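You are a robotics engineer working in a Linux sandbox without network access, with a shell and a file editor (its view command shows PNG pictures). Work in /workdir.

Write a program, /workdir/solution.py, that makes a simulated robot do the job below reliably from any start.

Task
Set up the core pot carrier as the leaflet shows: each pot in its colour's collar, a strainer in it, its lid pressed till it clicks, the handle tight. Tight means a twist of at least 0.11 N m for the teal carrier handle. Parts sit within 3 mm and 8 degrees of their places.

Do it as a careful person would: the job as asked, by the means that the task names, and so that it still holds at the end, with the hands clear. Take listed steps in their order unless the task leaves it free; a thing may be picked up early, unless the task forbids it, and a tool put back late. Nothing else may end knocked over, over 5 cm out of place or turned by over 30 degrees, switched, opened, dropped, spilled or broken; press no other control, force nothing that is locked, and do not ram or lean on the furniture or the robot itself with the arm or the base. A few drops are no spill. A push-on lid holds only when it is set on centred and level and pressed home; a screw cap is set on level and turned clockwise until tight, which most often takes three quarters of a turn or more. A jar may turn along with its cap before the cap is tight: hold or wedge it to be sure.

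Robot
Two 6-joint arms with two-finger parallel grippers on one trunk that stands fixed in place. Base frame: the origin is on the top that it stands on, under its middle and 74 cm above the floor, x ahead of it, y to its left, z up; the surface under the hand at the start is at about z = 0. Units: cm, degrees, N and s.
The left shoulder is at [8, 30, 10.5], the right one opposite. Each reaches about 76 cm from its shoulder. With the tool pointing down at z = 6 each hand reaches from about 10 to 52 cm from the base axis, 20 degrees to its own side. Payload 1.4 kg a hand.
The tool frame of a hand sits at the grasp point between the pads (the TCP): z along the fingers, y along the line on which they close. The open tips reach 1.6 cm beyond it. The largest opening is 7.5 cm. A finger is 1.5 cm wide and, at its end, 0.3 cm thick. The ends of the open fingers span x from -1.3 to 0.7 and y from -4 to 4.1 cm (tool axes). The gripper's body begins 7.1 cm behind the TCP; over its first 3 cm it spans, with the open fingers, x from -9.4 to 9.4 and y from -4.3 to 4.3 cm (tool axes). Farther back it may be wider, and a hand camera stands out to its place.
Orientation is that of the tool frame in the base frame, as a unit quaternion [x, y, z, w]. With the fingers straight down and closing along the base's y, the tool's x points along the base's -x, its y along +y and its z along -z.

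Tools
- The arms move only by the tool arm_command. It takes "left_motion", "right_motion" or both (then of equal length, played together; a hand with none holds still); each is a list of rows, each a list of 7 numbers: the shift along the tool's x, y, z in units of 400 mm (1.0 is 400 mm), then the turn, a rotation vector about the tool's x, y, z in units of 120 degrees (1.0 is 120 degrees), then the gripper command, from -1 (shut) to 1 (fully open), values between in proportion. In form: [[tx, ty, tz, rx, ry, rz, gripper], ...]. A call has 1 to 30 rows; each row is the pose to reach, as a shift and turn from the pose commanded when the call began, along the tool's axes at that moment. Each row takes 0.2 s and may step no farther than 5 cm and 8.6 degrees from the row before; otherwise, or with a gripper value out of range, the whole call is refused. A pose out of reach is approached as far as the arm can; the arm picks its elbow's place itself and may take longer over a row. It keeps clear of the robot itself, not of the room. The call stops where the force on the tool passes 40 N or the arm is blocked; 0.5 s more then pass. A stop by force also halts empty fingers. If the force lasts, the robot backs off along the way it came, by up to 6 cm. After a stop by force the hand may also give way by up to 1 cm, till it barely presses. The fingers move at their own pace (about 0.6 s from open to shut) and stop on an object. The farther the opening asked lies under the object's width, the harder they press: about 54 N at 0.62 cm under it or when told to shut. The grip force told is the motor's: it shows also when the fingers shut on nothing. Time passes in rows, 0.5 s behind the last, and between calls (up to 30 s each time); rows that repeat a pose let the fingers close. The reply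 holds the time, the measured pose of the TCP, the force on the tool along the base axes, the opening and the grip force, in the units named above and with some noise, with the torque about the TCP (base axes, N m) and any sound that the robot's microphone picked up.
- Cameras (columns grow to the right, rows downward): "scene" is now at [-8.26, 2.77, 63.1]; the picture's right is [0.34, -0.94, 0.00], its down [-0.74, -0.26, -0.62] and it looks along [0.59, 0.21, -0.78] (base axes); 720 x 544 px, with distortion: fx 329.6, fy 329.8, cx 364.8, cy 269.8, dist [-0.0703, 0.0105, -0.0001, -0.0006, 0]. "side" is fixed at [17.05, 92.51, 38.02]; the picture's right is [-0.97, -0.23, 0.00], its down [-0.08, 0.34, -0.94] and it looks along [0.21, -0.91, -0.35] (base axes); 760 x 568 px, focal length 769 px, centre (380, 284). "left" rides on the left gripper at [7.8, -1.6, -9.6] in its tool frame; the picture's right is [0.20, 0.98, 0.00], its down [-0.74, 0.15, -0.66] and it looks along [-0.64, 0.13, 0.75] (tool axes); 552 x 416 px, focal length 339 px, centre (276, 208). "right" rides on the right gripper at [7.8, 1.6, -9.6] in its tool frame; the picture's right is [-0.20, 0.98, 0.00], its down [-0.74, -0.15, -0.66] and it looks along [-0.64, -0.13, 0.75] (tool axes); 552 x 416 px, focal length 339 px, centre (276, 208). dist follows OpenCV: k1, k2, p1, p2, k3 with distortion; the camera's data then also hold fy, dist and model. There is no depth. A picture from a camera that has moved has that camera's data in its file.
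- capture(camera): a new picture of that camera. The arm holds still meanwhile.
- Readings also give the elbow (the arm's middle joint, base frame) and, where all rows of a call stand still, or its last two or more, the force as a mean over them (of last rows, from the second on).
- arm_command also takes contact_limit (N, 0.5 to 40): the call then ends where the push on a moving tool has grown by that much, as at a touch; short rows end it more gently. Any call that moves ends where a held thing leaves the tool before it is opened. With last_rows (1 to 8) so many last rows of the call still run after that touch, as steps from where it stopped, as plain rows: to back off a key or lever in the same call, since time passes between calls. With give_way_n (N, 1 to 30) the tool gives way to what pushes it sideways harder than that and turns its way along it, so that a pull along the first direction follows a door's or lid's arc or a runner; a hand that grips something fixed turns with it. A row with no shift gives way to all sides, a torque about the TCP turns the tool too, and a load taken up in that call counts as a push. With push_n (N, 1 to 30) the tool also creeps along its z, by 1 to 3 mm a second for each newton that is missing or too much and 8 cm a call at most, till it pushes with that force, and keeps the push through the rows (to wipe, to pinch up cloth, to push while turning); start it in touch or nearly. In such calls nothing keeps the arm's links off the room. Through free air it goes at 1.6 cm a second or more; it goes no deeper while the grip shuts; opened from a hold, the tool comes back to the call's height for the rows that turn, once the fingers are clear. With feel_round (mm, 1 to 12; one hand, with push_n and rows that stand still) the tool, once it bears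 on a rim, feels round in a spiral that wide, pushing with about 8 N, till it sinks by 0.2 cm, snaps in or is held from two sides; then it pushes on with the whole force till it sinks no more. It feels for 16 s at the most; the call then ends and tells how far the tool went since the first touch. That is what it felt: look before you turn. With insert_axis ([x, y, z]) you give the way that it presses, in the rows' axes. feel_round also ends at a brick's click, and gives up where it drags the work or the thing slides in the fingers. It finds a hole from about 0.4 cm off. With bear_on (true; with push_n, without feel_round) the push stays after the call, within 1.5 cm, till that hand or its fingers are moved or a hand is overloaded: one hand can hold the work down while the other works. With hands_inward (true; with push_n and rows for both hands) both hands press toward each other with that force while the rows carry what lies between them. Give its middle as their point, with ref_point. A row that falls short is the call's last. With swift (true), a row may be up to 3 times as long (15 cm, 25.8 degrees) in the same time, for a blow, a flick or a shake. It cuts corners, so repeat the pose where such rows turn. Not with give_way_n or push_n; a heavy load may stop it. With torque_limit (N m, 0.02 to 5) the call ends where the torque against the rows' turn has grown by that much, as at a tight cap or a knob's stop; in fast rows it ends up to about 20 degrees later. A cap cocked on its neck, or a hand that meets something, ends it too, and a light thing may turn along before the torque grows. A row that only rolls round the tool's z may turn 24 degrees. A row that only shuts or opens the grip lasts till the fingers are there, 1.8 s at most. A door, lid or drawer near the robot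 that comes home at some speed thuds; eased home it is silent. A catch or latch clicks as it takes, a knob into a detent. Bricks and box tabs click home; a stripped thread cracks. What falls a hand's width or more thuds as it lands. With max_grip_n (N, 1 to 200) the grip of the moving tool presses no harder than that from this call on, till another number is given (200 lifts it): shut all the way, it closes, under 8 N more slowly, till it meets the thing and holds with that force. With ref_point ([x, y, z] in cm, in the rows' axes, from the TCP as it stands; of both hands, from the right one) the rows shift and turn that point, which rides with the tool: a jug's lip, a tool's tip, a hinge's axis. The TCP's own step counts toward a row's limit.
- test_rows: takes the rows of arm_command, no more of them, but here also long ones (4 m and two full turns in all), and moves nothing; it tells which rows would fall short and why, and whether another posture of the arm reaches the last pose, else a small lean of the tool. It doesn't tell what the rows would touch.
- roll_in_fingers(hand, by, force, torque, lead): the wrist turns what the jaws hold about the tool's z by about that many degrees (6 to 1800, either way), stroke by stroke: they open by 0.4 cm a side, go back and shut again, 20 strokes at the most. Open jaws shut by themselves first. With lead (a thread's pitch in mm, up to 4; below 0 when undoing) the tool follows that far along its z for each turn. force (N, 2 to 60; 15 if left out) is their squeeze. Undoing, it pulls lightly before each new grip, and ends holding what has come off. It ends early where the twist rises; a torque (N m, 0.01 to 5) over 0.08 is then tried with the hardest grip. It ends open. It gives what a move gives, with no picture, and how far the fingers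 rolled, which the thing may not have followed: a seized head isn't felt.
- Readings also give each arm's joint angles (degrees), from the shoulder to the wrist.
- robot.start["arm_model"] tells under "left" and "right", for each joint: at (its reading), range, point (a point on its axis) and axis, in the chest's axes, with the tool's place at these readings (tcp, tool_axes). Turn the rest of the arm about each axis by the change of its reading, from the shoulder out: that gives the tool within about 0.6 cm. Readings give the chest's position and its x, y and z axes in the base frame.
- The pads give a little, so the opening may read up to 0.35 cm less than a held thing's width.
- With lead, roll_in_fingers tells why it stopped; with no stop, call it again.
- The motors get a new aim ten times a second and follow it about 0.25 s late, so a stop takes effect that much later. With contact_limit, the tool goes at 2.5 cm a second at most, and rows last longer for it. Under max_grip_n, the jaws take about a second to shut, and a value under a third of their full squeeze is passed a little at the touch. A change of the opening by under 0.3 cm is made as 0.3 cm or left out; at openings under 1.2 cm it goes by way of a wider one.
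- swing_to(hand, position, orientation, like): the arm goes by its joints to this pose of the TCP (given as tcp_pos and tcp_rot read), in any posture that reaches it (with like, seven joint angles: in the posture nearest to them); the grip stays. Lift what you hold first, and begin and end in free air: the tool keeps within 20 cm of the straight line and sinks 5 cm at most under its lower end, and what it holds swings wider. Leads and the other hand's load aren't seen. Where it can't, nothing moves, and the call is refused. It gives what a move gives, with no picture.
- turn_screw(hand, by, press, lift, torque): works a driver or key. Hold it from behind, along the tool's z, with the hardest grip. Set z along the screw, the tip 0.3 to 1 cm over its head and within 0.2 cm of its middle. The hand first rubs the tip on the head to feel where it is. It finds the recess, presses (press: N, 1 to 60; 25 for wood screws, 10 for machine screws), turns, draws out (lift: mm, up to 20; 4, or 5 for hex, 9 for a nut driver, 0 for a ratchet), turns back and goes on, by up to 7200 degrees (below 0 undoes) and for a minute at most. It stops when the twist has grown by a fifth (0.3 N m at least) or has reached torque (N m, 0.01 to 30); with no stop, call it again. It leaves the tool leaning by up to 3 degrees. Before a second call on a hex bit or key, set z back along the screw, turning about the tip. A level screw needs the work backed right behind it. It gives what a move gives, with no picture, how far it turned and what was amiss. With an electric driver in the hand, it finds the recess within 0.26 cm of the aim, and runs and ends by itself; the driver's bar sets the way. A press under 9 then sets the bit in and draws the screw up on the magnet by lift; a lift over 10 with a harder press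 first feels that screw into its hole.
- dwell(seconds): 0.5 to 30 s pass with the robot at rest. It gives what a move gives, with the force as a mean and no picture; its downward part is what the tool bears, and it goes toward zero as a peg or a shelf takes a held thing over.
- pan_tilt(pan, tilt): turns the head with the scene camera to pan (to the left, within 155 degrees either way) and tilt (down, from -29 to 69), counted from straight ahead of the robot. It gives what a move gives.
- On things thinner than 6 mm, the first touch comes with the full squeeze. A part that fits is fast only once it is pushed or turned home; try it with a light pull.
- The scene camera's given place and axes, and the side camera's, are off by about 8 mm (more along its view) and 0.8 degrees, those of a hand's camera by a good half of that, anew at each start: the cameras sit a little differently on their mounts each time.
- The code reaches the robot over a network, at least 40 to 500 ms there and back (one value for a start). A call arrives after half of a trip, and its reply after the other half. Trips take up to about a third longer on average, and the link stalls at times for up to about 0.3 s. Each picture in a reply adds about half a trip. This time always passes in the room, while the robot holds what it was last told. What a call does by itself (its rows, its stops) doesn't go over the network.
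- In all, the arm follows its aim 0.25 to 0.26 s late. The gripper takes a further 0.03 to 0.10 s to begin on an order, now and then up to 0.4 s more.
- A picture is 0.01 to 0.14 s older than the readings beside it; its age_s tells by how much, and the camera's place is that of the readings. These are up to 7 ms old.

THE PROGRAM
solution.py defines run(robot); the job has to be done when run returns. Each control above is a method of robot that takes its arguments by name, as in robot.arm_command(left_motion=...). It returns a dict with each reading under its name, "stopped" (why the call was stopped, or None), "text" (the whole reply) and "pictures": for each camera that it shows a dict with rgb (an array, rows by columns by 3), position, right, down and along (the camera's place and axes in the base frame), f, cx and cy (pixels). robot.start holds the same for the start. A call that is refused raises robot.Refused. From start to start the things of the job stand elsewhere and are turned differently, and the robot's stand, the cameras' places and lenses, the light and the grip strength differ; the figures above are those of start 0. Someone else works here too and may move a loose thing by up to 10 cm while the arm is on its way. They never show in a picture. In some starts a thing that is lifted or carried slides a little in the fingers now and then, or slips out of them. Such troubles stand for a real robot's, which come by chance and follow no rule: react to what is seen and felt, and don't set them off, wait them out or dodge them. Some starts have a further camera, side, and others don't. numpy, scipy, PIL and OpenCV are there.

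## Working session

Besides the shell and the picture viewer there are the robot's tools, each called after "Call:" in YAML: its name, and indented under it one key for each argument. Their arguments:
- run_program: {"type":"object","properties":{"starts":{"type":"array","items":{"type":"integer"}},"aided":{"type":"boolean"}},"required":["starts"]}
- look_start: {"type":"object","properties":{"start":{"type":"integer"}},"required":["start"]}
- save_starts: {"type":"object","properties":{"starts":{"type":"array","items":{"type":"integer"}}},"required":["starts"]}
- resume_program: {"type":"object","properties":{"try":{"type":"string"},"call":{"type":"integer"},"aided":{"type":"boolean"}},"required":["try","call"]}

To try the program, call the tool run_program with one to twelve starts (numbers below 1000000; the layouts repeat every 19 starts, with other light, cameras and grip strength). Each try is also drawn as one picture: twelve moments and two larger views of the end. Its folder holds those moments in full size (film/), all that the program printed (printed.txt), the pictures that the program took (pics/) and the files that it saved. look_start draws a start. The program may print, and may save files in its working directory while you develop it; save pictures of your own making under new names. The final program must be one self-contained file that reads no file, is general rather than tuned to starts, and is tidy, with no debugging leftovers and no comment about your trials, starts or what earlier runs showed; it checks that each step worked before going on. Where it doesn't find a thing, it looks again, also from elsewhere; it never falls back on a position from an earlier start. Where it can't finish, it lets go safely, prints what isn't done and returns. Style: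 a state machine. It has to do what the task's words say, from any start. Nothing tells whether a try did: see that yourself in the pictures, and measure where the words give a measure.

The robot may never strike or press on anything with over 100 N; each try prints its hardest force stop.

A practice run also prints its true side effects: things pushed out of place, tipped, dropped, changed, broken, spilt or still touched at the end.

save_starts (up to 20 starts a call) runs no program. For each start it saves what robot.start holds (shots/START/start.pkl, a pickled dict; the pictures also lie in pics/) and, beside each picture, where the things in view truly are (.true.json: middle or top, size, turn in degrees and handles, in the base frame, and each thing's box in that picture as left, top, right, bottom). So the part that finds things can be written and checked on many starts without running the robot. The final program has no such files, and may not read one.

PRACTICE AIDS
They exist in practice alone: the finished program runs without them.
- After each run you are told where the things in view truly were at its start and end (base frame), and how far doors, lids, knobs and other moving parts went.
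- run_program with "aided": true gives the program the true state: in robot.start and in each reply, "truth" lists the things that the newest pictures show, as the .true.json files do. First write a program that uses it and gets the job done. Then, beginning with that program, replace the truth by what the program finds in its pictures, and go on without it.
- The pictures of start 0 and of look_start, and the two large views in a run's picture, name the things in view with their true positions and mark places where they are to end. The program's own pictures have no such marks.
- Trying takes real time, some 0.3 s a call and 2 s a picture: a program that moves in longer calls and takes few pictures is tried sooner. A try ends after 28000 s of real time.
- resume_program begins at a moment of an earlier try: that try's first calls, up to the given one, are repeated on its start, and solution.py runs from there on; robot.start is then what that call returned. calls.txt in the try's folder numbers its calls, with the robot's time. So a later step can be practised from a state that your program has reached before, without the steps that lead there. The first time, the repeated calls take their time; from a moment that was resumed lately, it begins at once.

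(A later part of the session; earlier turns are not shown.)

```bash
cd /workdir && cat src/d_arm.py src/f_plan.py
```

```text
# ---------------------------------------------------------------------------------------------- moving

WIDE = 7.5
FINGER_POINTS = np.array([  # x, y from the inner face, z and a radius
    (0.55, 0.28, 1.6, 0), (-0.55, 0.28, 1.6, 0), (0.55, 0, 1.6, 0), (-0.55, 0, 1.6, 0), (0.55, 0.45, 0.8, 0),
    (-1.3, 0.3, 0.8, 0), (0.55, 0.65, 0, 0), (-0.7, 0.65, 0, 0), (-2.1, 0.3, 0, 0.1), (0.5, 0.8, -1.5, 0.4),
    (-1.4, 0.8, -1.5, 0.4), (-3.5, 0.2, -1.5, 0.4), (0.4, 1.5, -3.5, 0.8), (-3, 1.2, -3.5, 0.8), (-6.3, 0.2, -3.5, 0.7),
    (0.3, 2.2, -5, 1.0), (-4, 1.8, -5, 1.0), (-9.1, 0.2, -4.9, 1.0)])
BODY_POINTS = np.array([(x, y, -8, 1.8) for x in (-8.4, -4.4, -0.4) for y in (-3.2, 0, 3.2)]
                       + [(-4.4, 0, z, 3.8) for z in (-11, -14, -17)] + [(2.5, 0, -11.6, 1.8)])


class Stopped(Exception):
    """A move ended before its last row."""


class Arm:
    """An arm. Its readings follow the model; the hand follows the chain, which is off by these errors:
    six joint offsets, six plays, four sags under the arm's weight, and the base's shift and tilt."""

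    parent = None
    PLAY = np.array([0.14, 0.04, 0.04, 0.07, 0.07, 0.07])
    DRAG = np.array([0.14, 0.30, 0.25, 0.23, 0.27, 0.21])  # how far friction keeps each joint behind its command

    def __init__(self, link, side, belief):
        start = link.robot.start
        self.link, self.side, self.belief = link, side, belief
        self.model, self.chain = (Chain(start["arm_model"][side], np.array(start["chest position"])) for _ in range(2))
        self.sign = 1 if side == "left" else -1
        self.errors = np.r_[np.zeros(12), 0.05, 0.05, 0.5, 1.8, np.zeros(4), -0.6]
        self.angles = self.held = self.pressed = None
        self.grip, self.clasp, self.fingers_seen = 1.0, 0.0, 0
        self.note(start)
        # In its first posture the hand's place is read to a few millimetres, whatever the joints' errors are.
        self.nudge(np.r_[np.zeros(16), self.read.p - self.hand.p, 0, 0])
        tie = np.eye(21)
        tie[16:19] = -self.slopes(self.hand.p)[:3]
        tie[16:19, 16:19] = np.eye(3)
        sizes = np.r_[0.6, 0.9, 1.1, 2.5, 2.0, 2.5, self.PLAY, 0.08, 0.15, 0.35, 0.8, 0.25, 0.25, 0.25, 0.4, 0.6]
        belief.enrol(self, tie @ np.diag(sizes ** 2) @ tie.T)
        self.park = self.tucked(self.true[0])
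        self.command, self.command_known = self.read, False
        self.mount = self.read.inverse() @ camera_pose(start["pictures"][side])
        self.camera = Camera(belief, side, self, self.mount, spread(0.35, 0.35))

    @property
    def parked(self):
        return abs(self.true - self.park).max() < 8

    @property
    def empty(self):
        return not self.held or self.opening < self.clasp - 0.8

    def note(self, reply):
        self.opening = reply[self.side + "_gripper_width"]
        self.force, self.torque = np.array(reply[self.side + "_ft_force"]), np.array(reply[self.side + "_torque"])
        self.note_pose(Pose(Rotation.from_quat(reply[self.side + "_tcp_rot"]).as_matrix(), reply[self.side + "_tcp_pos"]))

    def note_pose(self, read):
        angles = self.model.inverse(read.R, read.p)
        if self.angles is not None:
            change = bends(angles - self.angles)
            kept = np.exp(-np.maximum(abs(change) - 0.05, 0) / 0.8)
            self.errors[6:12] *= kept
            self.belief.loosen(self.slot[6:12], np.diag(self.PLAY ** 2 * (1 - kept ** 2)), kept)
            self.belief.loosen(self.slot[:6], np.diag(2e-5 * np.minimum(abs(change), 30)))
        self.read, self.angles = read, angles
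        self.nudge(0.0)

    def torques(self, angles):
        """What the weights of the links put on shoulder, elbow and the wrist's two bending joints (N m)."""
        shoulder, elbow, fore, wrist = self.chain.joints(angles)
        R, p = self.chain.forward(angles)
        masses = ((0.8, (shoulder + elbow) / 2), (0.6, elbow), (0.6, (elbow + fore) / 2), (0.4, fore), (0.7, wrist),
                  (0.65, p + R @ (-4.4, 0, -9)))
        across, sideways = self.axes(angles)
        pivots = ((shoulder, across, 0), (elbow, across, 2), (fore, across, 4), (wrist, sideways, 5))
        return 0.098 * np.stack([sum(mass * np.sum(np.cross(pivot - at, UP) * axis, -1) for mass, at in masses[first:])
                                 for pivot, axis, first in pivots], -1)

    @staticmethod
    def axes(angles):
        return heading(angles[..., 0] + 90), (about(2, angles[..., 0]) @ about(1, angles[..., 3]))[..., 0]

    def correction(self, angles):
        change = np.zeros_like(angles) + self.errors[:6] + self.errors[6:12]
        change[..., 1:5] += self.errors[12:16] * self.torques(angles)
        return unbend(change)

    def readings_for(self, angles):
        return angles - self.correction(angles - self.correction(angles))

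    def nudge(self, step):
        self.errors += step
        self.chain.base = self.model.base + self.errors[16:19]
        self.chain.footing = about(0, self.errors[19]) @ about(1, self.errors[20])
        self.true = self.angles + self.correction(self.angles)
        self.hand = Pose(*self.chain.forward(self.true))

    def pose(self):
        return self.hand

    def slopes(self, pivot):
        shoulder, elbow, fore, wrist = self.chain.joints(self.true)
        across, sideways = self.axes(self.true)
        base = self.chain.base
        axes = np.radians([UP, across, across, across, sideways, self.hand.axis, (1, 0, 0), (0, 1, 0)])
        twists = np.c_[np.cross(axes, pivot - np.array([base, shoulder, elbow, fore, wrist, wrist, base, base])), axes].T
        return np.c_[twists[:, :6], twists[:, :6], twists[:, 1:5] * self.torques(self.angles), np.eye(6, 3), twists[:, 6:]]

    def margin(self, angles):
        return self.chain.margin(self.readings_for(angles))

    def balls(self, angles, opening):
        """Middles and radii of balls that cover the hand and then, in the last four, the end of the forearm."""
        finger = FINGER_POINTS + (0, opening / 2, 0, 0)
        points = np.vstack([finger, finger * (1, -1, 1, 1), BODY_POINTS, (7.9, -1.6 * self.sign, -11.2, 2.6)])
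        R, p = self.chain.forward(angles)
        _, elbow, fore, wrist = self.chain.joints(angles)
        links = np.stack([wrist - 5.5 * self.axes(angles)[1], fore, (2 * fore + elbow) / 3, (fore + 2 * elbow) / 3], -2)
        hand = points[:, :3] @ np.swapaxes(R, -1, -2) + p[..., None, :]
        return np.concatenate([hand, links], -2), np.r_[points[:, 3], 3.6, 4.8, 4, 4]

    def hulls(self, own):
        """Sets of points whose hulls cover the arm in a picture; its own camera needs the fingers exactly."""
        shapes = [self.hand((FINGER + (0, self.opening / 2, 0)) * (1, sign, 1)) for sign in (1, -1)]
        cube = np.array(np.meshgrid(*[(-0.8, 0.8)] * 3)).reshape(3, -1).T
        shoulder, elbow, fore, wrist = self.chain.joints(self.true)
        limbs = [(self.chain.base + 3 * UP, shoulder, 5.0), (shoulder, elbow, 4.5)]
        if not own:
            limbs += [(elbow + 2 * UP, fore + 2 * UP, 5.5), (fore, wrist, 5.5), (wrist, self.hand((-4.4, 0, -8)), 6.0),
                      (self.hand((-4.4, 0, -11.5)), self.camera.pose().p, 2.0)]
        return shapes + [np.vstack([a + size * cube, b + size * cube]) for a, b, size in limbs]

    def tucked(self, swing):
        """Joint angles with the hand high and drawn in."""
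        return self.chain.inverse(pointing(swing, 20.0), self.chain.base + 28 * heading(swing) + 20 * UP)

    def angles_for(self, pose):
        return self.chain.inverse(pose.R, pose.p)

    def tipped(self, pose, pivot):
        """The pose, with the fingers swung outward about the pivot if the wrist can't bend as far as it asks."""
        across = heading(bearing(pose.p - self.chain.base) - 90)
        R = turn(np.radians(np.arange(0, 31, 2))[:, None] * across)
        p = pivot + R @ (pose.p - pivot)
        first = np.argmax(self.margin(self.chain.inverse(R @ pose.R, p)) > 2)
        return Pose(R[first] @ pose.R, p[first])

    def aim(self):
        """Where the hand is or, while something holds it back, where it is told to be."""
        return self.hand if self.pressed is None else Pose(*self.chain.forward(self.pressed))

    def halt(self):
        self.command, self.command_known, self.pressed = self.read, False, None
        raise Stopped

    def send(self, rows, **options):
        """Plays the rows and tells whether all of them were within reach."""
        reply = self.link.call("arm_command", **{self.side + "_motion": rows}, **options)
        if reply["stopped"] or (self.held and self.empty):
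            self.halt()
        return "out of reach" not in reply["text"]

    def pass_through(self, points, rest, **options):
        """One call through joint angles, with each joint's command led by as much as it will drag."""
        wanted, leads = self.readings_for(points), [np.zeros(6)]
        for change in bends(np.diff(np.vstack([self.angles, wanted]), axis=0)):
            leads.append(np.clip(leads[-1] + 2 * change, -self.DRAG, self.DRAG))
        R, p = self.model.forward(wanted + unbend(np.array(leads[1:])))
        shifts, turns = (p - self.command.p) @ self.command.R, np.degrees(rotvec(self.command.R.T @ R))
        rows = np.c_[shifts / 40, turns / 120, np.full(len(points), self.grip)].tolist()
        within = self.send(rows + rows[-1:] * rest, **options)
        miss = self.read.step_from(Pose(*self.model.forward(wanted[-1])))
        if not within and np.linalg.norm(miss[:3]) > 0.7:
            self.halt()
        held_back = np.linalg.norm(miss[:3]) > 0.25 and self.force @ unit(miss[:3]) > 3
        gain = 0.8 if not (self.command_known and within) else 0.45 if len(points) == 1 else 0.25
        self.command = Pose(R[-1], p[-1]).moved(miss * gain * (not held_back))
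        self.command_known, self.pressed = True, points[-1] if held_back else None

    def follow(self, path, pace=3.5, opening=None, rest=0, spin=6.0, **options):
        """Moves through the joint angles of path, by pace cm and spin degrees a row at most."""
        if opening is not None:
            self.grip = grip_for(opening)
        path = np.vstack([self.angles_for(self.aim()), path[1:]])
        R, p = self.chain.forward(path)
        turns = np.degrees(np.linalg.norm(rotvec(np.swapaxes(R[:-1], 1, 2) @ R[1:]), axis=1))
        effort = np.r_[0, np.cumsum(np.maximum(np.linalg.norm(np.diff(p, axis=0), axis=1) / pace, turns / spin) + 1e-6)]
        marks = np.linspace(0, effort[-1], int(np.ceil(effort[-1])) + 1)[1:]
        points = np.stack([np.interp(marks, effort, column) for column in path.T], 1)
        pieces = np.array_split(points, int(np.ceil(len(points) / 26)))
        for piece in pieces:
            self.pass_through(piece, rest if piece is pieces[-1] else 0, **options)

    def glide(self, target, pace=2.0, rest=1, **options):
        """Moves the hand along the straight line to a pose."""
        start = self.aim()
        steps = np.linspace(0, 1, 12)[:, None] * target.step_from(start)
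        self.follow(self.chain.inverse(turn(steps[:, 3:]) @ start.R, start.p + steps[:, :3]), pace, rest=rest, **options)

    def rise(self, height, pace=1.5):
        target = self.hand.shifted(height * UP)
        self.glide(self.tipped(target, target((0, 0, 1.6))), pace)

    def jaws(self, opening, **options):
        self.grip = grip_for(opening)
        self.send([[0.0] * 6 + [self.grip]] * 2, **options)


def grip_for(opening):
    return float(np.clip((opening - 3.8) / 3.75, -1, 1))


def camera_pose(picture):
    u, _, vt = np.linalg.svd(np.array([picture["right"], picture["down"], picture["along"]], float).T)
    return Pose(u @ vt, picture["position"])


class Camera(Frame):
    def __init__(self, belief, name, parent, local, doubt):
        super().__init__(belief, parent, local, doubt)
        self.name, self.balance = name, Balance()


class Link:
    """The robot's controls; passes each reply's readings on to the arms."""

    def __init__(self, robot, belief):
        self.robot, self.clicks = robot, 0
        self.arms = [Arm(self, side, belief) for side in ("left", "right")]

    def call(self, control, **arguments):
        reply = getattr(self.robot, control)(**arguments)
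        if "left_tcp_pos" in reply:
            for arm in self.arms:
                arm.note(reply)
        self.clicks += any(sound in str(reply.get("heard")) for sound in ("snap", "click"))
        return reply
# ---------------------------------------------------------------------------------------------- planning

LIFT = 4.0  # how high the hand hovers over a place
TIP_HEIGHT = dict(pot=1.5, strainer=2.5, lid=0.7, handle=5.75)  # of the fingertips over an upright part's foot
KNOB_OPENING = 4.0
YAWS = np.arange(0.0, 360, 10)
SEAT_LEANS = {12: 0.0, 6: 0.15, 18: 0.3, 0: 0.5, 24: 1.2}  # leans of the hand, and what each costs
SCREW_LEANS = {0: 0.0, 6: 0.5, 12: 1.0, 20: 2.0}
# The hand's lean as it takes a part and as it leaves it, and what that costs; the part tips by the difference.
SHIFTS = tuple((lean, lean, cost) for lean, cost in {12: 0.0, 4: 0.1, 20: 0.2, 28: 0.6, -12: 0.8, -22: 1.2, 36: 1.5, 42: 2.5}.items())
HANDLE_TURNS = ((38, -52, 0.0), (30, -60, 0.1), (44, -46, 0.1), (-24, 66, 0.5), (-18, 72, 0.8))
PART_TURNS = ((44, -22, 0.0), (-22, 44, 0.0), (38, -20, 0.5), (-18, 40, 0.5))
LID_TURNS = ((-30, 52, 0.0), (-28, 48, 1.0), (-24, 48, 2.0))  # from its back onto its side


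def hold(height, lean, depth=0.0):
    """The hand's pose in the frame of a part whose axis passes, at a height, depth behind the fingertips."""
    R = pointing(0.0, lean)
    return Pose(R, UP * height - R @ (-0.1, 0, 1.6 - depth))


def grip_on(part, tilt, lean, turning):
    """The hold on a part that rests with a tilt of 0, 90 or 180 either way, for a hand with that lean."""
    if tilt == 0:
        return hold(TIP_HEIGHT[part.kind], lean)
    if part.kind == "handle" and (turning or abs(tilt) == 90):
        return hold(np.mean(HANDLE[3][1:]), tilt + lean, 0.5)
    return hold(part.height / 2, tilt + lean, 0.3)


def spare_grip(part, tilt, lean):
    """Another hold on a lying part: on the handle's foot, or on the two ends of any other."""
    if part.kind == "handle":
        return hold(HANDLE[0][2] / 2, tilt + lean, 0.4)
    return Pose(about(1, -tilt) @ about(2, 90.0), UP * part.height / 2) @ hold(0.0, lean, 0.3)


def by_ends(grip):
    return abs(grip.R[2, 1]) > 0.7


def breadth(part, grip):
    return part.height if by_ends(grip) else 2 * part.radius


def turns_for(part, tilt):
    return HANDLE_TURNS if part.kind == "handle" else LID_TURNS if part.kind == "lid" and abs(posture(tilt)) == 180 else PART_TURNS


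def all_round(place):
    return [upright(place, yaw) for yaw in YAWS]


def level_frames(pose, height, tilt):
    """The frames with a level y axis and about that tilt which describe a round part at the pose."""
    slant = angle_between(pose.axis, UP)
    if 9 < slant < 171:
        senses = [np.sign(tilt)] if abs(tilt) == 90 else [1, -1]
        return [Pose(about(2, bearing(sense * pose.axis)) @ about(1, sense * slant), pose.p) for sense in senses]
    foot = pose((0, 0, height / 2)) - UP * height / 2 * np.cos(np.radians(tilt))
    return [Pose(about(2, yaw) @ about(1, tilt), foot) for yaw in YAWS]


def posture(tilt):
    return 90 * int(round(tilt / 90))


class Stance:
    """A pose of the hand, the pose that the part has then, and how awkward that is."""

    def __init__(self, cost, hand=None, part=None):
        self.cost, self.hand, self.part, self.stroke = cost, hand, part, 0.0


class Move:
    """One arm's taking of a part and setting it down, on the carrier if it has a berth."""

    def __init__(self, part, arm, opening, take, leave, cost, berth=None):
        self.part, self.arm, self.opening, self.take, self.leave, self.berth = part, arm, opening, take, leave, berth
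        self.cost, self.tries, self.hooks = cost + take.cost + leave.cost, 0, 0

    @property
    def grip(self):
        """The hand's planned pose in the part's frame."""
        return self.take.part.inverse() @ self.take.hand


def cheapest(options):
    return min((option for option in options if option and np.isfinite(option.cost)), key=lambda option: option.cost, default=None)


class Planner:
    def __init__(self, bench):
        self.bench, self.spurned = bench, []

    def spurn(self, hand):
        """Makes poses like one in which something went wrong less welcome."""
        self.spurned.append(hand)

    def costs(self, arm, poses, grip, opening, ignore, lift=LIFT):
        """How awkward the grip is on a part at each of the poses, together with the way up from there."""
        R = np.array([pose.R for pose in poses])
        R, p = R @ grip.R, np.array([pose.p for pose in poses]) + R @ grip.p
        low, high = arm.chain.inverse(R, p), arm.chain.inverse(R, p + lift * UP)
        margin = np.minimum(arm.margin(low), arm.margin(high))
        cost, fits = np.full(len(p), np.inf), margin > 2
        if fits.any():
            gap = np.minimum(*(self.bench.clearance(arm, angles[fits], opening, ignore) for angles in (low, high)))
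            cost[fits] = np.where(gap > 0.15, 0.5 / np.clip(gap, 0.15, 3), np.inf) + 5 / np.minimum(margin[fits], 30)
            cost[fits] += 3 * ramp(self.bench.leeway(arm, low[fits], opening), 5.5, 2.0)
        for hand in self.spurned:
            cost += 2.5 * np.exp(-(span(p, hand.p) / 4) ** 2 - (3 - np.sum(R * hand.R, (1, 2))) / 0.2)
        return cost + 0.3 * (low[:, 5] / 90) ** 2

    def stance(self, arm, poses, grip, opening, ignore, lift=LIFT, extra=0.0):
        """The best way to stand with the grip on a part, which may have any of the poses."""
        cost = self.costs(arm, poses, grip, opening, ignore, lift) + extra
        best = int(np.argmin(cost))
        return Stance(cost[best], poses[best] @ grip, poses[best])

    def taking(self, arm, part, poses, grip):
        """The stance and the opening with which to come down on a part."""
        for spare, extra in ((1.8, 0.0), (1.0, 0.8)):
            stance = self.stance(arm, poses, grip, breadth(part, grip) + spare, [part], extra=extra)
            if stance.cost < 3:
                break
        return stance, breadth(part, grip) + spare

    def leaving(self, arm, part, grip, berth, foot):
        """The stance in which a part is seated; for the handle, the one that begins the best stroke."""
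        below = [part] + [other for other in self.bench.parts if other.berth == berth]
        if part.kind != "handle":
            return self.stance(arm, all_round(foot), grip, 2 * part.radius + 0.7, below)
        poses = all_round(foot)
        cost, stances = self.costs(arm, poses, grip, KNOB_OPENING, below, 1.3), []
        for steps in (18, 15, 12, 9, 6, 4):
            total = np.mean([np.roll(cost, k) for k in range(steps + 1)], 0) + 12 / steps
            best = int(np.argmin(total))
            stances.append(Stance(total[best], poses[best] @ grip, poses[best]))
            stances[-1].stroke = YAWS[steps]
        return min(stances, key=lambda stance: stance.cost)

    def seating(self, part, pose, berth, foot):
        """The best move of a part that stands at the pose straight to its seat, where its foot is to be."""
        moves = []
        for arm in self.bench.arms:
            for lean, cost in (SCREW_LEANS if part.kind == "handle" else SEAT_LEANS).items():
                grip = grip_on(part, 0, lean, False)
                leave = self.leaving(arm, part, grip, berth, foot)
                if np.isfinite(leave.cost):
                    take, opening = self.taking(arm, part, level_frames(pose, part.height, 0), grip)
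                    moves.append(Move(part, arm, opening, take, leave, cost, berth))
        return cheapest(moves)

    def spots(self, part, count=24):
        """Bare places on the table, well apart, that lie handy for the arm nearest the disc."""
        bench, room = self.bench, max(part.radius, part.height / 2) + 1.5
        free = cv2.distanceTransform(np.uint8(bench.bare), cv2.DIST_L2, 5) * MAP_STEP
        free = np.minimum(free, bench.over_table(bench.grid) - 4)
        for other in bench.parts + [bench.disc]:
            if other.loose and other is not part:
                free = np.minimum(free, span(bench.grid, other.middle()) - max(other.radius, other.height / 2) - 3 * bool(other.stuck))
        main = min(bench.arms, key=lambda arm: span(arm.chain.base, bench.disc.pose().p))
        score = abs(span(bench.grid, main.chain.base) - 30) / 6 + np.maximum(12 - bench.over_table(bench.grid), 0) / 4
        score += (span(bench.grid, part.middle()) + span(bench.grid, bench.disc.pose().p)) / 30
        score += np.where(free < room, np.inf, 0.8 * np.maximum(room + 2 - free, 0))
        for _ in range(count):
            if np.isfinite(score.min()):
                spot = bench.grid[np.unravel_index(score.argmin(), score.shape)]
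                score[span(bench.grid, spot) < 4.5] = np.inf
                yield spot

    def onward(self, part, spot, tilt, berth, foot):
        """For each yaw, how awkward the next move is of a part that is left on the spot with that tilt."""
        if posture(tilt) == 0:
            move = self.seating(part, upright(spot), berth, foot)
            return move.cost if move else 12.0
        costs = []
        for arm in self.bench.arms:
            for take, leave, cost in turns_for(part, tilt):
                rest = abs(posture(tilt)) * np.sign(leave - take)
                poses = [part.resting(spot, yaw + 180 * (rest * tilt < 0), rest) for yaw in YAWS]
                costs.append(cost + self.costs(arm, poses, grip_on(part, rest, take, True), 2 * part.radius + 1.8, [part]))
        return np.min(costs, 0) + 5.0

    def transfer(self, part, leans, berth, foot):
        """The best move of a part to a bare place, with any of the pairs of leans, from where it can go on."""
        ways, moves, rest = [], [], posture(part.tilt)
        for arm in self.bench.arms:
            for take, leave, cost in leans:
                for tilt in {rest * np.sign(leave - take)} if leave != take else {rest, -rest}:
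                    grips = [grip_on(part, tilt, take, leave != take)]
                    if leave == take and rest == 90:
                        grips.append(spare_grip(part, tilt, take))
                    for grip in grips:
                        stance, opening = self.taking(arm, part, level_frames(part.pose(), part.height, tilt), grip)
                        if np.isfinite(stance.cost):
                            ways.append((stance.cost + cost, arm, grip, stance, opening, cost, tilt + take - leave))
        ways = sorted(ways, key=lambda way: way[0])[:5]
        for spot in self.spots(part) if ways else ():
            onward, found = {}, []
            for _, arm, grip, stance, opening, cost, tilt in ways:
                poses = [part.resting(spot, yaw, tilt) for yaw in YAWS]
                if np.isfinite(self.costs(arm, poses, grip, opening, [part]).min()):
                    if posture(tilt) not in onward:
                        onward[posture(tilt)] = self.onward(part, spot, tilt, berth, foot)
                    leave = self.stance(arm, poses, grip, opening, [part], extra=onward[posture(tilt)])
                    found.append(Move(part, arm, opening, stance, leave, cost))
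            moves += [cheapest(found)] if cheapest(found) else []
            if len(moves) >= 4 and cheapest(moves).cost < 4 + 2 * len(moves):
                break
        return cheapest(moves)

    def next_move(self, part, berth, foot):
        """The move that brings a loose part to its seat, or nearer to that."""
        if posture(part.tilt) == 0:
            move, good = self.seating(part, part.pose(), berth, foot), 4.5
        else:
            move, good = self.transfer(part, turns_for(part, part.tilt), berth, foot), 9.0
        if move and move.cost < good:
            return move
        return cheapest([move, self.transfer(part, SHIFTS, berth, foot)])

    def putting_away(self, arm, part):
        """The stance in which a held part can be left on a bare place, as upright as the hand's hold allows."""
        grip = part.local.inverse()
        lean = np.degrees(np.arctan2(grip.axis[0], -grip.axis[2]))
        for tilt in sorted((0, 90, -90, 180, -180), key=lambda tilt: abs(lean - tilt - 10))[:2]:
            for spot in self.spots(part):
                stance = self.stance(arm, [part.resting(spot, yaw, tilt) for yaw in YAWS], grip, arm.clasp + 1.8, [part])
                if np.isfinite(stance.cost):
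                    return stance
        return None

    def pressing(self, lid):
        """The move of shut fingertips onto the middle of a lid."""
        below = [part for part in self.bench.parts if part.berth == lid.berth]
        moves = []
        for arm in self.bench.arms:
            for lean, cost in SEAT_LEANS.items():
                stance = self.stance(arm, all_round(lid.pose().p), hold(lid.height, lean), 0.0, below, 3.0)
                moves.append(Move(lid, arm, 0.0, stance, stance, cost + 1.5 * arm.parked, lid.berth))
        return cheapest(moves)

    def screwing(self, handle):
        """The move of an open hand to the start of a stroke on the handle, once that stands on the carrier."""
        moves = []
        for arm in self.bench.arms:
            for lean, cost in SCREW_LEANS.items():
                stance = self.leaving(arm, handle, grip_on(handle, 0, lean, False), handle.berth, handle.pose().p)
                moves.append(Move(handle, arm, KNOB_OPENING, stance, stance, cost, handle.berth))
        return cheapest(moves)

    def viewpoint(self, arm, target, distance=24, roll=0, lean=10, lowest=12):
        """A pose from which the hand's camera has the target in clear view, a little over the middle of its picture."""
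        yaw, leans, away = (a.ravel() for a in np.meshgrid(YAWS, np.arange(-16, 50, 8), distance + np.arange(-4, 22, 4)))
        R = pointing(yaw, leans)
        p = target - R @ arm.mount.p - away[:, None] * (R @ arm.mount.R @ unit((0, -0.12, 1)))
        p[:, 2] = np.maximum(p[:, 2], lowest)
        angles, sight = arm.chain.inverse(R, p), target - p - R @ arm.mount.p
        ahead = np.sum(unit(sight) * (R @ arm.mount.axis), 1)
        line = target - np.linspace(0, 1, 12)[:, None, None] * sight
        passing = np.min([post.distance(line) for post in self.bench.posts], (0, 1))
        cost = abs(away - distance) / 8 + abs(leans - lean) / 25 + abs(angles[:, 5] - roll) / 50
        cost += 60 * np.maximum(0.95 - ahead, 0) + np.maximum(5 - passing, 0)
        fits = np.flatnonzero((arm.margin(angles) > 4) & (ahead > 0.88) & (passing > 1))
        fits = fits[np.argsort(cost[fits])][:300]
        if not len(fits):
            return None
        gap = self.bench.clearance(arm, angles[fits], WIDE)
        best = fits[np.argmin(cost[fits] + np.where(gap > 1.5, 2 * np.maximum(3 - gap, 0), np.inf))]
        return Pose(R[best], p[best]) if gap.max() > 1.5 else None

    def parking(self, arm):
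        """Joint angles with the hand high and swung outward, as far as it stays over the table."""
        for swing in arm.sign * np.arange(72.0, -1, -8):
            angles = arm.tucked(swing)
            inside = self.bench.over_table(arm.chain.base + 34 * heading(swing)) > 0
            if inside and self.bench.clearance(arm, angles[None], WIDE)[0] > 3:
                break
        return angles

    @staticmethod
    def raised(arm, angles, height):
        """The same pose higher up, drawn in and tipped outward as far as the arm's reach asks."""
        R, p = arm.chain.forward(angles)
        share = np.linspace(0, 1, 11)[:, None]
        options = arm.chain.inverse(turn(0.5 * share * heading(angles[0] - 90)) @ R, p + height * UP - 6 * share * heading(angles[0]))
        margin = arm.margin(options)
        return options[np.argmax(margin > 3)] if margin.max() > 3 else angles

    def route(self, arm, goal, opening):
        """Joint angles along a clear way from where the arm is to the goal's."""
        start = arm.true

        def dense(keys):
            legs = [keys[0][None]]
            for a, b in zip(keys, keys[1:]):
                far = np.linalg.norm(arm.chain.forward(a)[1] - arm.chain.forward(b)[1]) + abs(a - b).max() / 6
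                legs.append(np.linspace(a, b, int(far / 1.5) + 2)[1:])
            return np.vstack(legs)

        ways = [[]] + [[self.raised(arm, start, h), self.raised(arm, goal, h)] for h in (2.5, 5, 9, 14)]
        ways += [[way[0], arm.tucked(start[0]), arm.tucked(goal[0]), way[1]] for way in (ways[1], ways[3])]
        ends = self.bench.clearance(arm, np.array([start, goal]), opening)
        best = (-np.inf, None)
        for way in ways:
            path = dense([start, *way, goal])
            places = arm.chain.forward(path)[1]
            needed = np.minimum(1.8, np.min(ends[:, None] - 0.1 + 0.25 * span(places[[0, -1], None], places), 0))
            spare = np.min(self.bench.clearance(arm, path, opening) - needed)
            if spare > best[0]:
                best = (spare, path)
            if spare >= 0:
                break
        return best[1]
```

```bash
cd /workdir && head -c 29000 src/g_job.py
```

```text
# ---------------------------------------------------------------------------------------------- the job

CENTRE = "centre"
STEPS = [(kind, colour) for kind in SHAPES for colour in COLOURS] + [("handle", CENTRE)]
GRIP = dict(pot=14.0, strainer=14.0, lid=14.0, handle=32.0)  # N
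# Heights of a part's foot: as it arrives over the carrier, as it enters its seat, and as it is let go.
HOVER = dict(pot=5.0, strainer=6.9, lid=7.3, handle=6.3)
ENTRY = dict(pot=COLLAR_TOP, strainer=POT_RIM, lid=POT_RIM + 0.25, handle=STUD_TOP)
LET_GO = dict(pot=SEAT["pot"], strainer=2.25, lid=4.0, handle=1.55)
# A lid's way down: its height, its shift toward the side that is lowered first, and its tilt.
HOOK = ((5.0, 0.3, 10), (4.6, 0.3, 10), (4.55, -0.2, 10), (4.3, -0.2, 0), (4.2, 0, 0), (LET_GO["lid"], 0, 0))
ENTERED = dict(pot=1.85, strainer=3.85, lid=4.37, handle=2.25)  # a foot is in its seat under this height
CENTRED = dict(pot=0.35, strainer=0.35, lid=0.42, handle=0.13)  # and this near to the seat's axis
PLAINLY = dict(pot=0.65, strainer=0.65, lid=0.83, handle=0.65)  # the share of an outline with which one look is enough
PRESS_LIMIT = 33.0  # N
SNUG, TIGHT, FIRM = 0.09, 0.19, 0.28  # N m over the drag of the thread and the wrist
MOST_TURNS = 12
VIEWS = (dict(), dict(roll=55, lean=5), dict(roll=-55, lean=25))
MOST_PECKS, MOST_TRIES, MOST_LOOKS, MOST_TROUBLES = 7, 16, 18, 20


class Job:
    """The state machine: each state is a method that gives the next state."""

    def __init__(self, robot):
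        self.bench = Bench(robot)
        self.planner = Planner(self.bench)
        self.link, self.arms, self.disc = self.bench.link, self.bench.arms, self.bench.disc
        self.part = self.move = self.lessons = self.unseen = None
        self.looks = self.troubles = self.clicks = self.turns = 0
        self.drags, self.verified = [0.06], False

    def run(self):
        state = self.survey
        while state:
            try:
                state = state()
            except Exception as trouble:
                if not isinstance(trouble, Stopped):
                    print(f"The step '{state.__name__}' was cut short: {trouble!r}")
                self.troubles += 1
                state = self.recover if self.troubles < MOST_TROUBLES else self.finish if self.troubles < MOST_TROUBLES + 3 else None
        for kind, berth in self.pending():
            print(f"Not done: {kind} ({berth})")

    # ---- helpers

    def pending(self):
        """The leaflet's steps that are still to do, in their order."""
        parts = [self.bench.seated(*step) for step in STEPS]
        return [step for step, part in zip(STEPS, parts) if not (part and part.fast)]

    def arms_near(self, place):
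        return sorted(self.arms, key=lambda arm: span(arm.chain.base, place))

    def park(self, arm):
        if not arm.parked:
            arm.follow(self.planner.route(arm, arm.park, arm.opening))

    def travel(self, arm, pose, opening=None):
        for other in self.arms:
            if other is not arm:
                self.park(other)
        path = self.planner.route(arm, arm.angles_for(pose), max(arm.opening, opening or 0))
        arm.follow(path, opening=opening, rest=1)

    def inspect(self, target, arms=None, **how):
        """Looks at a place with the camera of the first arm that can, and takes in all that it shows."""
        for arm in arms or self.arms_near(target):
            pose = self.planner.viewpoint(arm, target, **how)
            if pose:
                self.travel(arm, pose, None if arm.held else WIDE)
                view = self.bench.look(arm.camera, fingers=arm.fingers_seen < 3 and not arm.held)
                self.bench.sweep(view)
                return view
        return None

    def overview(self, target):
        for arm in self.arms:
            self.park(arm)
        sight = target - self.bench.scene.pose().p
        tilt = np.degrees(np.arctan2(-sight[2], span(sight, 0 * UP)))
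        self.link.call("pan_tilt", pan=float(np.clip(bearing(sight), -90, 90)), tilt=float(np.clip(tilt, 40, 68)))
        self.link.call("dwell", seconds=0.5)
        view = self.bench.look(self.bench.scene)
        self.bench.chart(view)
        self.bench.sweep(view)

    def seat_of(self, kind, berth, height):
        """The place, at a height, on the axis that a part of the kind is to have."""
        if berth == CENTRE:
            return at_height(self.disc.pose().p, height)
        pot = self.bench.seated("pot", berth)
        return at_height(pot.pose().p if pot and kind != "pot" else self.disc.pose()(collar_offset(berth)), height)

    def hand_for(self, foot, axis=UP):
        """The hand's pose, turned as planned, that holds the part along the axis with its foot at that place."""
        R, local = self.move.leave.hand.R, self.part.local
        R = turn_onto(R @ local.axis, axis) @ R
        return Pose(R, foot - R @ local.p)

    def over_seat(self, height, aside=0.0, axis=UP):
        foot = self.seat_of(self.part.kind, self.move.berth, height) + aside
        return self.move.arm.tipped(self.hand_for(foot, axis), foot)

    def off_seat(self, part):
        return span(part.pose().p, self.seat_of(part.kind, part.berth or self.move.berth, 0))

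    def taking_stance(self):
        """The planned hold on the part where it is now believed to be, or None if that no longer suits."""
        move, part, planned = self.move, self.part, self.move.take.part
        tilt = posture(np.degrees(np.arctan2(-planned.R[2, 0], planned.R[2, 2])))
        if not part.known or span(part.pose().p, planned.p) > 1.5 or posture(part.tilt) != abs(tilt):
            return None
        frame = max(level_frames(part.pose(), part.height, tilt), key=lambda frame: np.trace(frame.R.T @ planned.R))
        stance = self.planner.stance(move.arm, [frame], move.grip, move.opening, [part])
        return stance if np.isfinite(stance.cost) and np.linalg.norm(frame.step_from(planned)[3:]) < np.radians(25) else None

    def watch_carrier(self, view, berth):
        found = self.bench.find_disc(view)
        for part in self.bench.parts:
            guide = part.kind == "lid" if berth == CENTRE else part.kind == "pot" and part.berth == berth
            if found and guide and part.berth and part is not self.part:
                self.bench.confirm(view, part)
        return found

    def watch(self):
        """Looks at the held part, which may have slid, and at where it is to go; tells whether both were seen."""
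        bench, part, view = self.bench, self.part, self.bench.look(self.move.arm.camera)
        slide = spread((0.35, 0.02, 0.8), (1, 8, 1), 0.8 * UP - part.local.p)
        bench.belief.loosen(part.slot, 0.004 * slide)
        found = not self.move.berth or self.watch_carrier(view, self.move.berth)
        return bench.recover(view, part, slide) and found

    def jostle(self, share=1.0):
        """Allows for the carrier having been nudged."""
        self.bench.belief.loosen(self.disc.slot, share ** 2 * spread((0.04, 0.04, 0), (0, 0, 0.4)))

    def has_entered(self):
        """Looks whether the lowered part is in its seat; after several tries it needn't be so plainly."""
        part, slack = self.part, max(self.move.tries - 2, 0)
        self.jostle()
        self.watch()
        rim = part.pose().p[2] + part.radius * np.sin(np.radians(part.tilt))
        return self.off_seat(part) < CENTRED[part.kind] + 0.03 * slack and rim < ENTERED[part.kind] + 0.15 * slack

    def seat(self, part, berth, height, doubt):
        """Takes a part for one that rests in its seat."""
        self.move.arm.held, part.berth = None, berth
        part.put(self.disc, upright(self.disc.pose().inverse()(self.seat_of(part.kind, berth, height))), doubt)
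        self.bench.refill()

    def sits_well(self, part):
        raised = part.pose().p[2] - SEAT[part.kind]
        return self.off_seat(part) < 0.35 and part.tilt < 11 and -0.5 < raised < dict(pot=0.45, strainer=0.6, lid=0.65, handle=0.95)[part.kind]

    def unseat(self, part, seen):
        """Takes a part on the carrier for a loose one again."""
        self.bench.belief.attach(part, None)
        part.berth, part.fast, part.home, part.known, part.vague = None, False, False, seen, not seen
        self.bench.refill()

    def rank(self, part):
        """Of the loose parts, one that lies on the carrier comes first, and then the handiest."""
        centre = self.disc.pose().p
        effort = span(part.middle(), self.arms_near(centre)[0].chain.base) + 20 * part.stuck - 30 * part.vague
        return span(part.middle(), centre) > DISC_RADIUS, effort

    def berth_for(self, part):
        """Its own seat or else the farthest open one, with the place of the part's foot as it is let go there."""
        base = self.arms_near(self.disc.pose().p)[0].chain.base
        berths = [part.colour] if part.colour else [berth for kind, berth in self.pending() if kind == part.kind]
        berth = max(berths, key=lambda berth: span(self.seat_of(part.kind, berth, 0), base))
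        return berth, self.seat_of(part.kind, berth, LET_GO[part.kind])

    def twisted(self):
        """How far the hand has turned clockwise since the stroke began."""
        move = self.move
        return float((bearing(move.leave.hand.R[:, 1]) - bearing(move.arm.hand.R[:, 1]) + 90) % 360 - 90)

    def twist(self, angle, push, **options):
        """Swings the hand about the carrier's axis to that angle of the stroke, aiming push cm lower."""
        arm, start, pivot = self.move.arm, self.move.leave.hand, self.disc.pose().p
        R = about(2, -np.linspace(self.twisted(), angle, 25))
        arm.follow(arm.chain.inverse(R @ start.R, pivot + R @ (start.p - pivot) - push * UP), spin=7.5, **options)

    # ---- states

    def survey(self):
        """Clears the view and finds the table and what is on it."""
        bench = self.bench
        if not len(bench.places):
            view = bench.view(self.link.robot.start["pictures"]["scene"], bench.scene)
            bench.chart(view)
            bench.sweep(view)
        for arm in self.arms:
            arm.follow(np.linspace(arm.true, self.planner.raised(arm, arm.true, 3), 4), opening=WIDE)
            arm.follow(np.linspace(arm.true, arm.tucked(arm.true[0]), 8))
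            arm.park = self.planner.parking(arm)
        places = [35 * heading(angle) for angle in (0.0, 40.0, -40.0)]
        for place in [self.disc.pose().p] * self.disc.known + places:
            self.overview(place)
            if self.disc.known:
                return self.choose
        for place in places:
            self.inspect(place, distance=34, lowest=18)
            if self.disc.known:
                return self.choose
        return self.finish

    def calibrate(self):
        """Shows the disc to each hand's camera from several sides, which tells where the hands truly are."""
        if self.lessons is None:
            views = (dict(distance=30, lowest=15),) + VIEWS[1:]
            self.lessons = [(arm, how) for arm in self.arms_near(self.disc.pose().p)[::-1] for how in views]
        arm, how = self.lessons.pop(0)
        self.inspect(self.disc.middle(), [arm], **how)
        return self.choose

    def choose(self):
        """Picks the next part and plans its move."""
        bench, pending = self.bench, self.pending()
        if not self.disc.known:
            return self.survey
        if self.lessons != []:
            return self.calibrate
        if not pending:
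            return self.finish if self.verified else self.verify
        kind = pending[0][0]
        parts = [part for part in bench.parts if part.kind == kind and not part.fast]
        if max(part.tries for part in parts) > MOST_TRIES:
            return self.finish
        self.part = next((part for part in parts if part.berth), None)
        if self.part:
            self.part.tries += 1
            return self.check
        self.part = min(parts, key=lambda part: (part.known, not part.vague))
        if not any(part.known for part in parts) or (self.part.vague and not self.part.known and self.looks < 4):
            return self.search
        part = self.part = min((part for part in parts if part.known), key=self.rank)
        part.tries += 1
        self.move = None if part.vague else self.planner.next_move(part, *self.berth_for(part))
        return self.approach if self.move else self.make_room if part.stuck % 2 and not part.vague else self.examine

    def make_room(self):
        """Moves a neighbour away from a part that the fingers can't get at."""
        self.part.stuck += 1
        middle = self.part.middle()
        near = [part for part in self.bench.parts if part.loose and not part.vague and 0 < span(part.middle(), middle) < 9]
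        for part in sorted(near, key=lambda part: span(part.middle(), middle)):
            self.move = self.planner.transfer(part, SHIFTS, *self.berth_for(part))
            if self.move:
                self.part = part
                return self.approach
        return self.examine

    def search(self):
        """Takes one more look for a missing part, where it most likely is and hasn't been looked for."""
        bench, part = self.bench, self.part
        if self.looks % (MOST_LOOKS // 2) == 0:
            self.unseen = bench.usable.copy()
        self.looks += 1
        part.vague |= self.looks > 4
        near = np.exp(-0.5 * (span(bench.grid, part.middle()) / 8) ** 2) * part.pose().p.any()
        odds = self.unseen * (np.where(bench.bare, 0.15, 1.0) + 20 * near)
        odds = cv2.GaussianBlur(np.float32(odds), (0, 0), 6 / MAP_STEP) * self.unseen
        target = bench.grid[np.unravel_index(odds.argmax(), odds.shape)]
        if self.looks % 4 == 2:
            self.overview(target)
        else:
            view = self.inspect(target, distance=28, lowest=14, **VIEWS[self.looks // 4 % 3])
            self.unseen &= span(bench.grid, target) > 5
            if view:
                shown = view.sample(cv2.erode(view.clear, np.ones((41, 41), np.uint8), borderValue=0), view.project(bench.grid)) > 0.5
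                self.unseen &= ~(shown & (span(bench.grid, view.pose.p) < 30))
        return self.choose if self.looks < MOST_LOOKS or part.known else self.finish

    def examine(self):
        """Looks closely at a part whose posture is unsure or for which no move was found."""
        part = self.part
        part.stuck += not part.vague
        part.unseen += 1
        self.inspect(part.middle(), distance=22, lowest=10, **VIEWS[(part.tries - 1) % 3])
        if part.unseen >= len(VIEWS):
            part.known, part.vague, self.looks = False, True, 0
        return self.choose

    def approach(self):
        """Hovers over the part and checks that it is still there and can be reached."""
        move, bench = self.move, self.bench
        self.travel(move.arm, move.take.hand.shifted(LIFT * UP), move.opening)
        view = bench.look(move.arm.camera)
        if self.part not in bench.sweep(view):
            return self.examine if self.part.known else self.choose
        return self.grasp if self.taking_stance() else self.choose

    def grasp(self):
        move, bench, part, arm = self.move, self.bench, self.part, self.move.arm
        arm.glide(self.taking_stance().hand, 1.2)
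        view = bench.look(arm.camera)
        if bench.recover(view, part, spread((0.4, 0.4, 0.05), 1), 0.45) or bench.in_view(view, part) < 0.4:
            arm.jaws(0, max_grip_n=GRIP[part.kind])
            if -0.6 < arm.opening - breadth(part, move.grip) < 0.12:
                bench.belief.attach(part, arm)
                middle, axis = part.local(UP * part.height / 2) * (1, 0, 1), part.local.axis
                R = turn_onto(UP, axis * ((0, 1, 0) if by_ends(move.grip) else (1, 0, 1)))  # the pads square it up
                part.local = Pose(R, middle - R[:, 2] * part.height / 2)
                bench.belief.loosen(part.slot, spread(0.02, (0.3, 0.7, 0.3)), (1, 0, 1, 0, 1, 0))
                arm.held, arm.clasp, self.looks, self.clicks = part, arm.opening, 0, self.link.clicks
                arm.rise(LIFT)
                return self.carry if move.berth else self.set_down
            arm.jaws(move.opening)
        self.planner.spurn(arm.hand)
        arm.rise(LIFT)
        part.vague = True
        return self.examine

    def set_down(self):
        """Leaves the held part on a bare place."""
        move, bench, part, arm = self.move, self.bench, self.part, self.move.arm
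        rest = move.leave.part
        high = rest.p + LIFT * UP
        self.travel(arm, arm.tipped(self.hand_for(high, rest.axis), high))
        self.watch()
        arm.glide(self.hand_for(rest.p + 0.8 * UP, rest.axis), 1.0)
        self.watch()
        arm.glide(self.hand_for(rest.p, rest.axis), 0.3)
        middle, tilt = at_height(part.middle(), 0), angle_between(rest.axis, UP)
        doubt = spread((0.3, 0.3, 0.01), 0.02) if posture(tilt) != 90 else spread((0.5, 0.5, 0.1), 4)
        arm.held, part.vague, part.stuck = None, tilt > 1, 0
        part.put(None, part.resting(middle, bearing(rest.axis), posture(tilt)), doubt)
        arm.jaws(move.opening)
        arm.rise(LIFT)
        bench.find_again(bench.look(arm.camera), part)
        part.vague |= not part.known
        return self.choose

    def put_away(self):
        """Finds a bare place for a held part that can't be seated as it is held."""
        move = self.move
        move.berth, move.leave = None, self.planner.putting_away(move.arm, self.part)
        return self.set_down if move.leave else self.finish

    def carry(self):
        """Brings the held part over its seat."""
        move, part, arm = self.move, self.part, self.move.arm
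        move.tries += 1
        foot = self.seat_of(part.kind, move.berth, LET_GO[part.kind])
        move.leave = self.planner.leaving(arm, part, part.local.inverse(), move.berth, foot)
        if not np.isfinite(move.leave.cost) or move.tries > 4:
            return self.put_away
        self.travel(arm, self.over_seat(HOVER[part.kind]))
        if not self.watch():
            if not self.inspect(self.disc.middle(), [arm], distance=30, lowest=15) or move.tries > 1:
                self.overview(self.disc.pose().p)
            return self.carry
        return self.align if self.off_seat(part) < 1.5 and part.pose().p[2] > HOVER[part.kind] - 1.5 else self.carry

    def align(self):
        """Lowers the held part in steps, by sight, to just over its seat."""
        part, arm = self.part, self.move.arm
        for gap in (1.3, 0.45) + (0.3,) * (5 if part.kind == "handle" else 2):
            arm.glide(self.over_seat(ENTRY[part.kind] + gap), 0.8)
            if not self.watch() or self.off_seat(part) > 1.0:
                arm.rise(HOVER[part.kind] - ENTRY[part.kind] - gap)
                return self.carry
            if gap < 1 and self.off_seat(part) < 0.07:
                break
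        return self.hook if part.kind == "lid" else self.insert

    def insert(self):
        """Lowers the part into its seat. Where it bears on a rim instead, it is lifted a little and aimed anew."""
        part, move, aside = self.part, self.move, np.zeros(3)
        for peck in range(MOST_PECKS):
            move.arm.glide(self.over_seat(LET_GO[part.kind], aside + 0.035 * peck * heading(137.5 * peck)), 0.4)
            if self.has_entered():
                return self.engage if part.kind == "handle" else self.release
            if self.off_seat(part) > 1.0:
                break
            aside += 0.7 * (self.seat_of(part.kind, move.berth, 0) - at_height(part.pose().p, 0))
            aside *= 0.4 / max(np.linalg.norm(aside), 0.4)
            move.arm.glide(self.over_seat(ENTRY[part.kind] + 0.3, aside), 0.6)
        return self.withdraw

    def hook(self):
        """Lowers a lid with one side first, since the strainer catches in a level one, and then levels it."""
        move, arm = self.move, self.move.arm
        side = heading(bearing(arm.hand.R[:, 0]) + 137.5 * move.hooks)
        hands = [self.over_seat(height, shift * side, UP + np.radians(tilt) * side) for height, shift, tilt in HOOK]
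        arm.follow(np.array([arm.true] + [arm.angles_for(hand) for hand in hands]), 0.25, rest=1, spin=3.0)
        move.hooks += 1
        if self.has_entered():
            return self.release
        arm.rise(1.2, 0.4)
        return self.align if move.hooks % MOST_PECKS else self.withdraw

    def withdraw(self):
        """Takes the held part up again, for a try with the hand turned another way."""
        part, arm = self.part, self.move.arm
        self.planner.spurn(arm.hand)
        arm.rise(max(HOVER[part.kind] - part.pose().p[2], 1.0), 0.8)
        if part.kind != "lid":
            return self.carry
        strainer = self.bench.seated("strainer", self.move.berth)  # the lid may have pulled it out
        strainer.fast = bool(self.bench.confirm(self.bench.look(arm.camera), strainer))
        return self.carry if strainer.fast else self.put_away

    def release(self):
        part, arm = self.part, self.move.arm
        part.home = self.link.clicks > self.clicks
        self.seat(part, self.move.berth, SEAT[part.kind] + 0.1 * (part.kind == "lid"), spread((0.06, 0.06, 0.2), 1.5))
        arm.jaws(2 * part.radius + 0.7)
        arm.rise(LIFT)
        return self.check

    def engage(self):
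        """Begins the first stroke with the handle as it is held."""
        height = self.part.pose().p[2]
        self.move.leave.hand, self.turns = self.over_seat(height), 0
        self.seat(self.part, CENTRE, height, spread((0.07, 0.07, 0.1), 1))
        return self.screw

    def check(self):
        """Makes sure by sight that a part which was left on the carrier sits in its seat."""
        bench, part = self.bench, self.part
        arm = min(self.arms, key=lambda arm: span(arm.hand.p, part.middle()))
        well = amiss = 0
        for how in (None,) * bool(span(arm.hand.p, part.middle()) < 3) + VIEWS:
            view, believed = bench.look(arm.camera) if how is None else self.inspect(part.middle(), **how), part.local
            if not (view and self.watch_carrier(view, part.berth)):
                continue
            support = bench.recover(view, part, spread((0.4, 0.4, 0.7), (14, 14, 1)), guesses=part.cocked() if part.kind == "lid" else ())
            if support and self.sits_well(part):
                well += 1 + (support > PLAINLY[part.kind])
            elif support > 0.7 and part.pose().p[2] > SEAT[part.kind] - 0.5:
                well, amiss = 0, amiss + 1
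            else:
                part.put(self.disc, believed, spread((0.1, 0.1, 0.2), 2))
            if well >= 2:
                part.home &= bool(part.pose().p[2] < SEAT[part.kind] + 0.3)
                part.fast = part.home or part.kind in ("pot", "strainer")
                return self.choose if part.fast else self.press if part.kind == "lid" else self.reach
            if amiss >= 2:
                break
        self.unseat(part, amiss + well > 0)
        return self.choose

    def press(self):
        """Presses on the middle of a lid with shut fingertips, harder and harder, till it clicks."""
        lid = self.part
        move = self.move = self.planner.pressing(lid)
        if not move:
            return self.examine
        arm = move.arm
        self.travel(arm, move.take.hand.shifted(1.5 * UP), 0.0)
        view = self.bench.look(arm.camera)
        if not self.watch_carrier(view, lid.berth) or span(lid.pose().p, move.take.part.p) > 1:
            return self.choose
        top = move.take.hand.shifted(lid.pose().p - move.take.part.p)
        arm.glide(top.shifted(0.15 * UP), 0.6)
        idle, self.clicks = arm.force[2], self.link.clicks
        give = max((span(top.p, arm.chain.base) / 30) ** 2, 1.0)  # the farther out, the softer is the arm
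        for depth in give * np.arange(0.7, 5.5, 0.35):
            arm.glide(top.shifted(-depth * UP), 0.2 * give)
            askew = arm.hand.p[2] - top.p[2] + lid.pose().p[2] > SEAT["lid"] + 0.68 + 0.1 * lid.stuck or span(arm.hand.p, top.p) > 0.6
            if self.link.clicks > self.clicks or arm.force[2] - idle > PRESS_LIMIT or askew:
                break
        arm.glide(top.shifted(0.3 * UP), 0.6 * give, rest=0)
        arm.glide(top.shifted(3.0 * UP), 1.2)
        self.jostle()
        if self.link.clicks == self.clicks:
            lid.stuck += 1
            if lid.stuck % 2 == 0:
                self.unseat(lid, True)
            return self.choose
        lid.fast = lid.home = True
        lid.put(self.disc, upright(at_height(lid.local.p, SEAT["lid"])), spread((0.05, 0.05, 0.03), 0.5))
        return self.choose

    def reach(self):
        """Brings an open hand down round the knob of the handle that stands on the carrier."""
        handle = self.part
        move = self.move = self.planner.screwing(handle)
        if self.turns > MOST_TURNS:
            return self.finish
        if not move:
            return self.examine
        self.travel(move.arm, move.take.hand.shifted(3.0 * UP), KNOB_OPENING)
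        view = self.bench.look(move.arm.camera)
        if not (self.watch_carrier(view, CENTRE) and self.bench.confirm(view, handle)) or span(handle.pose().p, move.take.part.p) > 1:
            return self.choose
        move.arm.glide(move.take.hand.shifted(handle.pose().p - move.take.part.p), 1.0)
        return self.seize

    def seize(self):
        """Centres the open fingers on the knob, by sight, and grips it."""
        bench, move, handle, arm = self.bench, self.move, self.part, self.move.arm
        self.jostle(5)
        bench.belief.loosen(handle.slot, spread((0.01, 0.01, 0.06), 0.3))
        view = bench.look(arm.camera)
        if self.watch_carrier(view, CENTRE) and bench.confirm(view, handle) and self.sits_well(handle):
            move.leave.hand = Pose(move.leave.part.R, self.seat_of("handle", CENTRE, handle.pose().p[2])) @ move.grip
            arm.glide(Pose(move.leave.part.R, handle.pose().p) @ move.grip, 0.5)
            arm.jaws(0, max_grip_n=GRIP["handle"] if self.turns < 0.7 * MOST_TURNS else 200)
            if -0.6 < arm.opening - 2 * handle.radius < 0.3:
                return self.screw
            arm.jaws(KNOB_OPENING)
        arm.rise(LIFT)
        return self.choose

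    def screw(self):
        """One clockwise stroke, which ends early where the twist rises."""
        try:
            self.twist(self.move.leave.stroke, 0.9, torque_limit=SNUG)
        except Stopped:
            return self.tighten
        self.drags.append(self.move.arm.torque[2])
        return self.regrip

    def tighten(self):
        """Turns on in small steps, bearing down so that the disc stays put, till the twist reads firm, or tight twice."""
        begun, twists = self.twisted(), [0.0]
        for angle in np.arange(begun + 3, min(begun + 50, self.move.leave.stroke + 3), 4):
            self.twist(angle, 1.5, rest=2)
            twists.append(self.move.arm.torque[2] - np.median(self.drags))
            if twists[-1] > FIRM or min(twists[-2:]) > TIGHT:
                self.part.home = True
                break
        return self.regrip

    def regrip(self):
        """Lets go of the knob, and swings back for the next stroke if one is needed."""
        arm = self.move.arm
        self.turns += max(self.twisted(), self.move.leave.stroke / 2) / 360
        self.twist(self.twisted(), 0.0, rest=1)
        arm.jaws(KNOB_OPENING)
        if self.part.home or self.turns > MOST_TURNS:
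            self.jostle(8)
            arm.rise(LIFT)
            return self.check
        self.twist(0.0, 0.0, rest=1)
        return self.seize

    def verify(self):
        """Looks the finished carrier over; a lid or the handle that doesn't show in its place is checked anew."""
        doubted = [part for part in self.bench.parts if part.kind in ("lid", "handle")]
        self.verified = True
        for how in VIEWS:
            view = doubted and self.inspect(self.disc.middle(), distance=28, lowest=15, **how)
            if view:
                doubted = [part for part in doubted if not (self.bench.confirm(view, part) and self.sits_well(part))]
        for part in doubted:
            part.fast = False
        return self.choose

    def recover(self):
        """After a stopped move: notes a part that was lost, and gets the hands clear."""
        bench = self.bench
        self.jostle(10)
        for arm in self.arms:
            part = arm.held
            if part and arm.empty and self.move.berth and self.off_seat(part) < 2:
                self.seat(part, self.move.berth, SEAT[part.kind], spread((0.06, 0.06, 0.3), 1.5))
            elif part and arm.empty:
                arm.held = None
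                part.put(None, upright(at_height(part.middle(), 0)), ANYWHERE)
                part.known, part.vague, self.looks = False, True, 0
            elif not part and arm.grip == -1 and arm.opening > 0.5:
                arm.jaws(arm.opening + 1.0)
    
```

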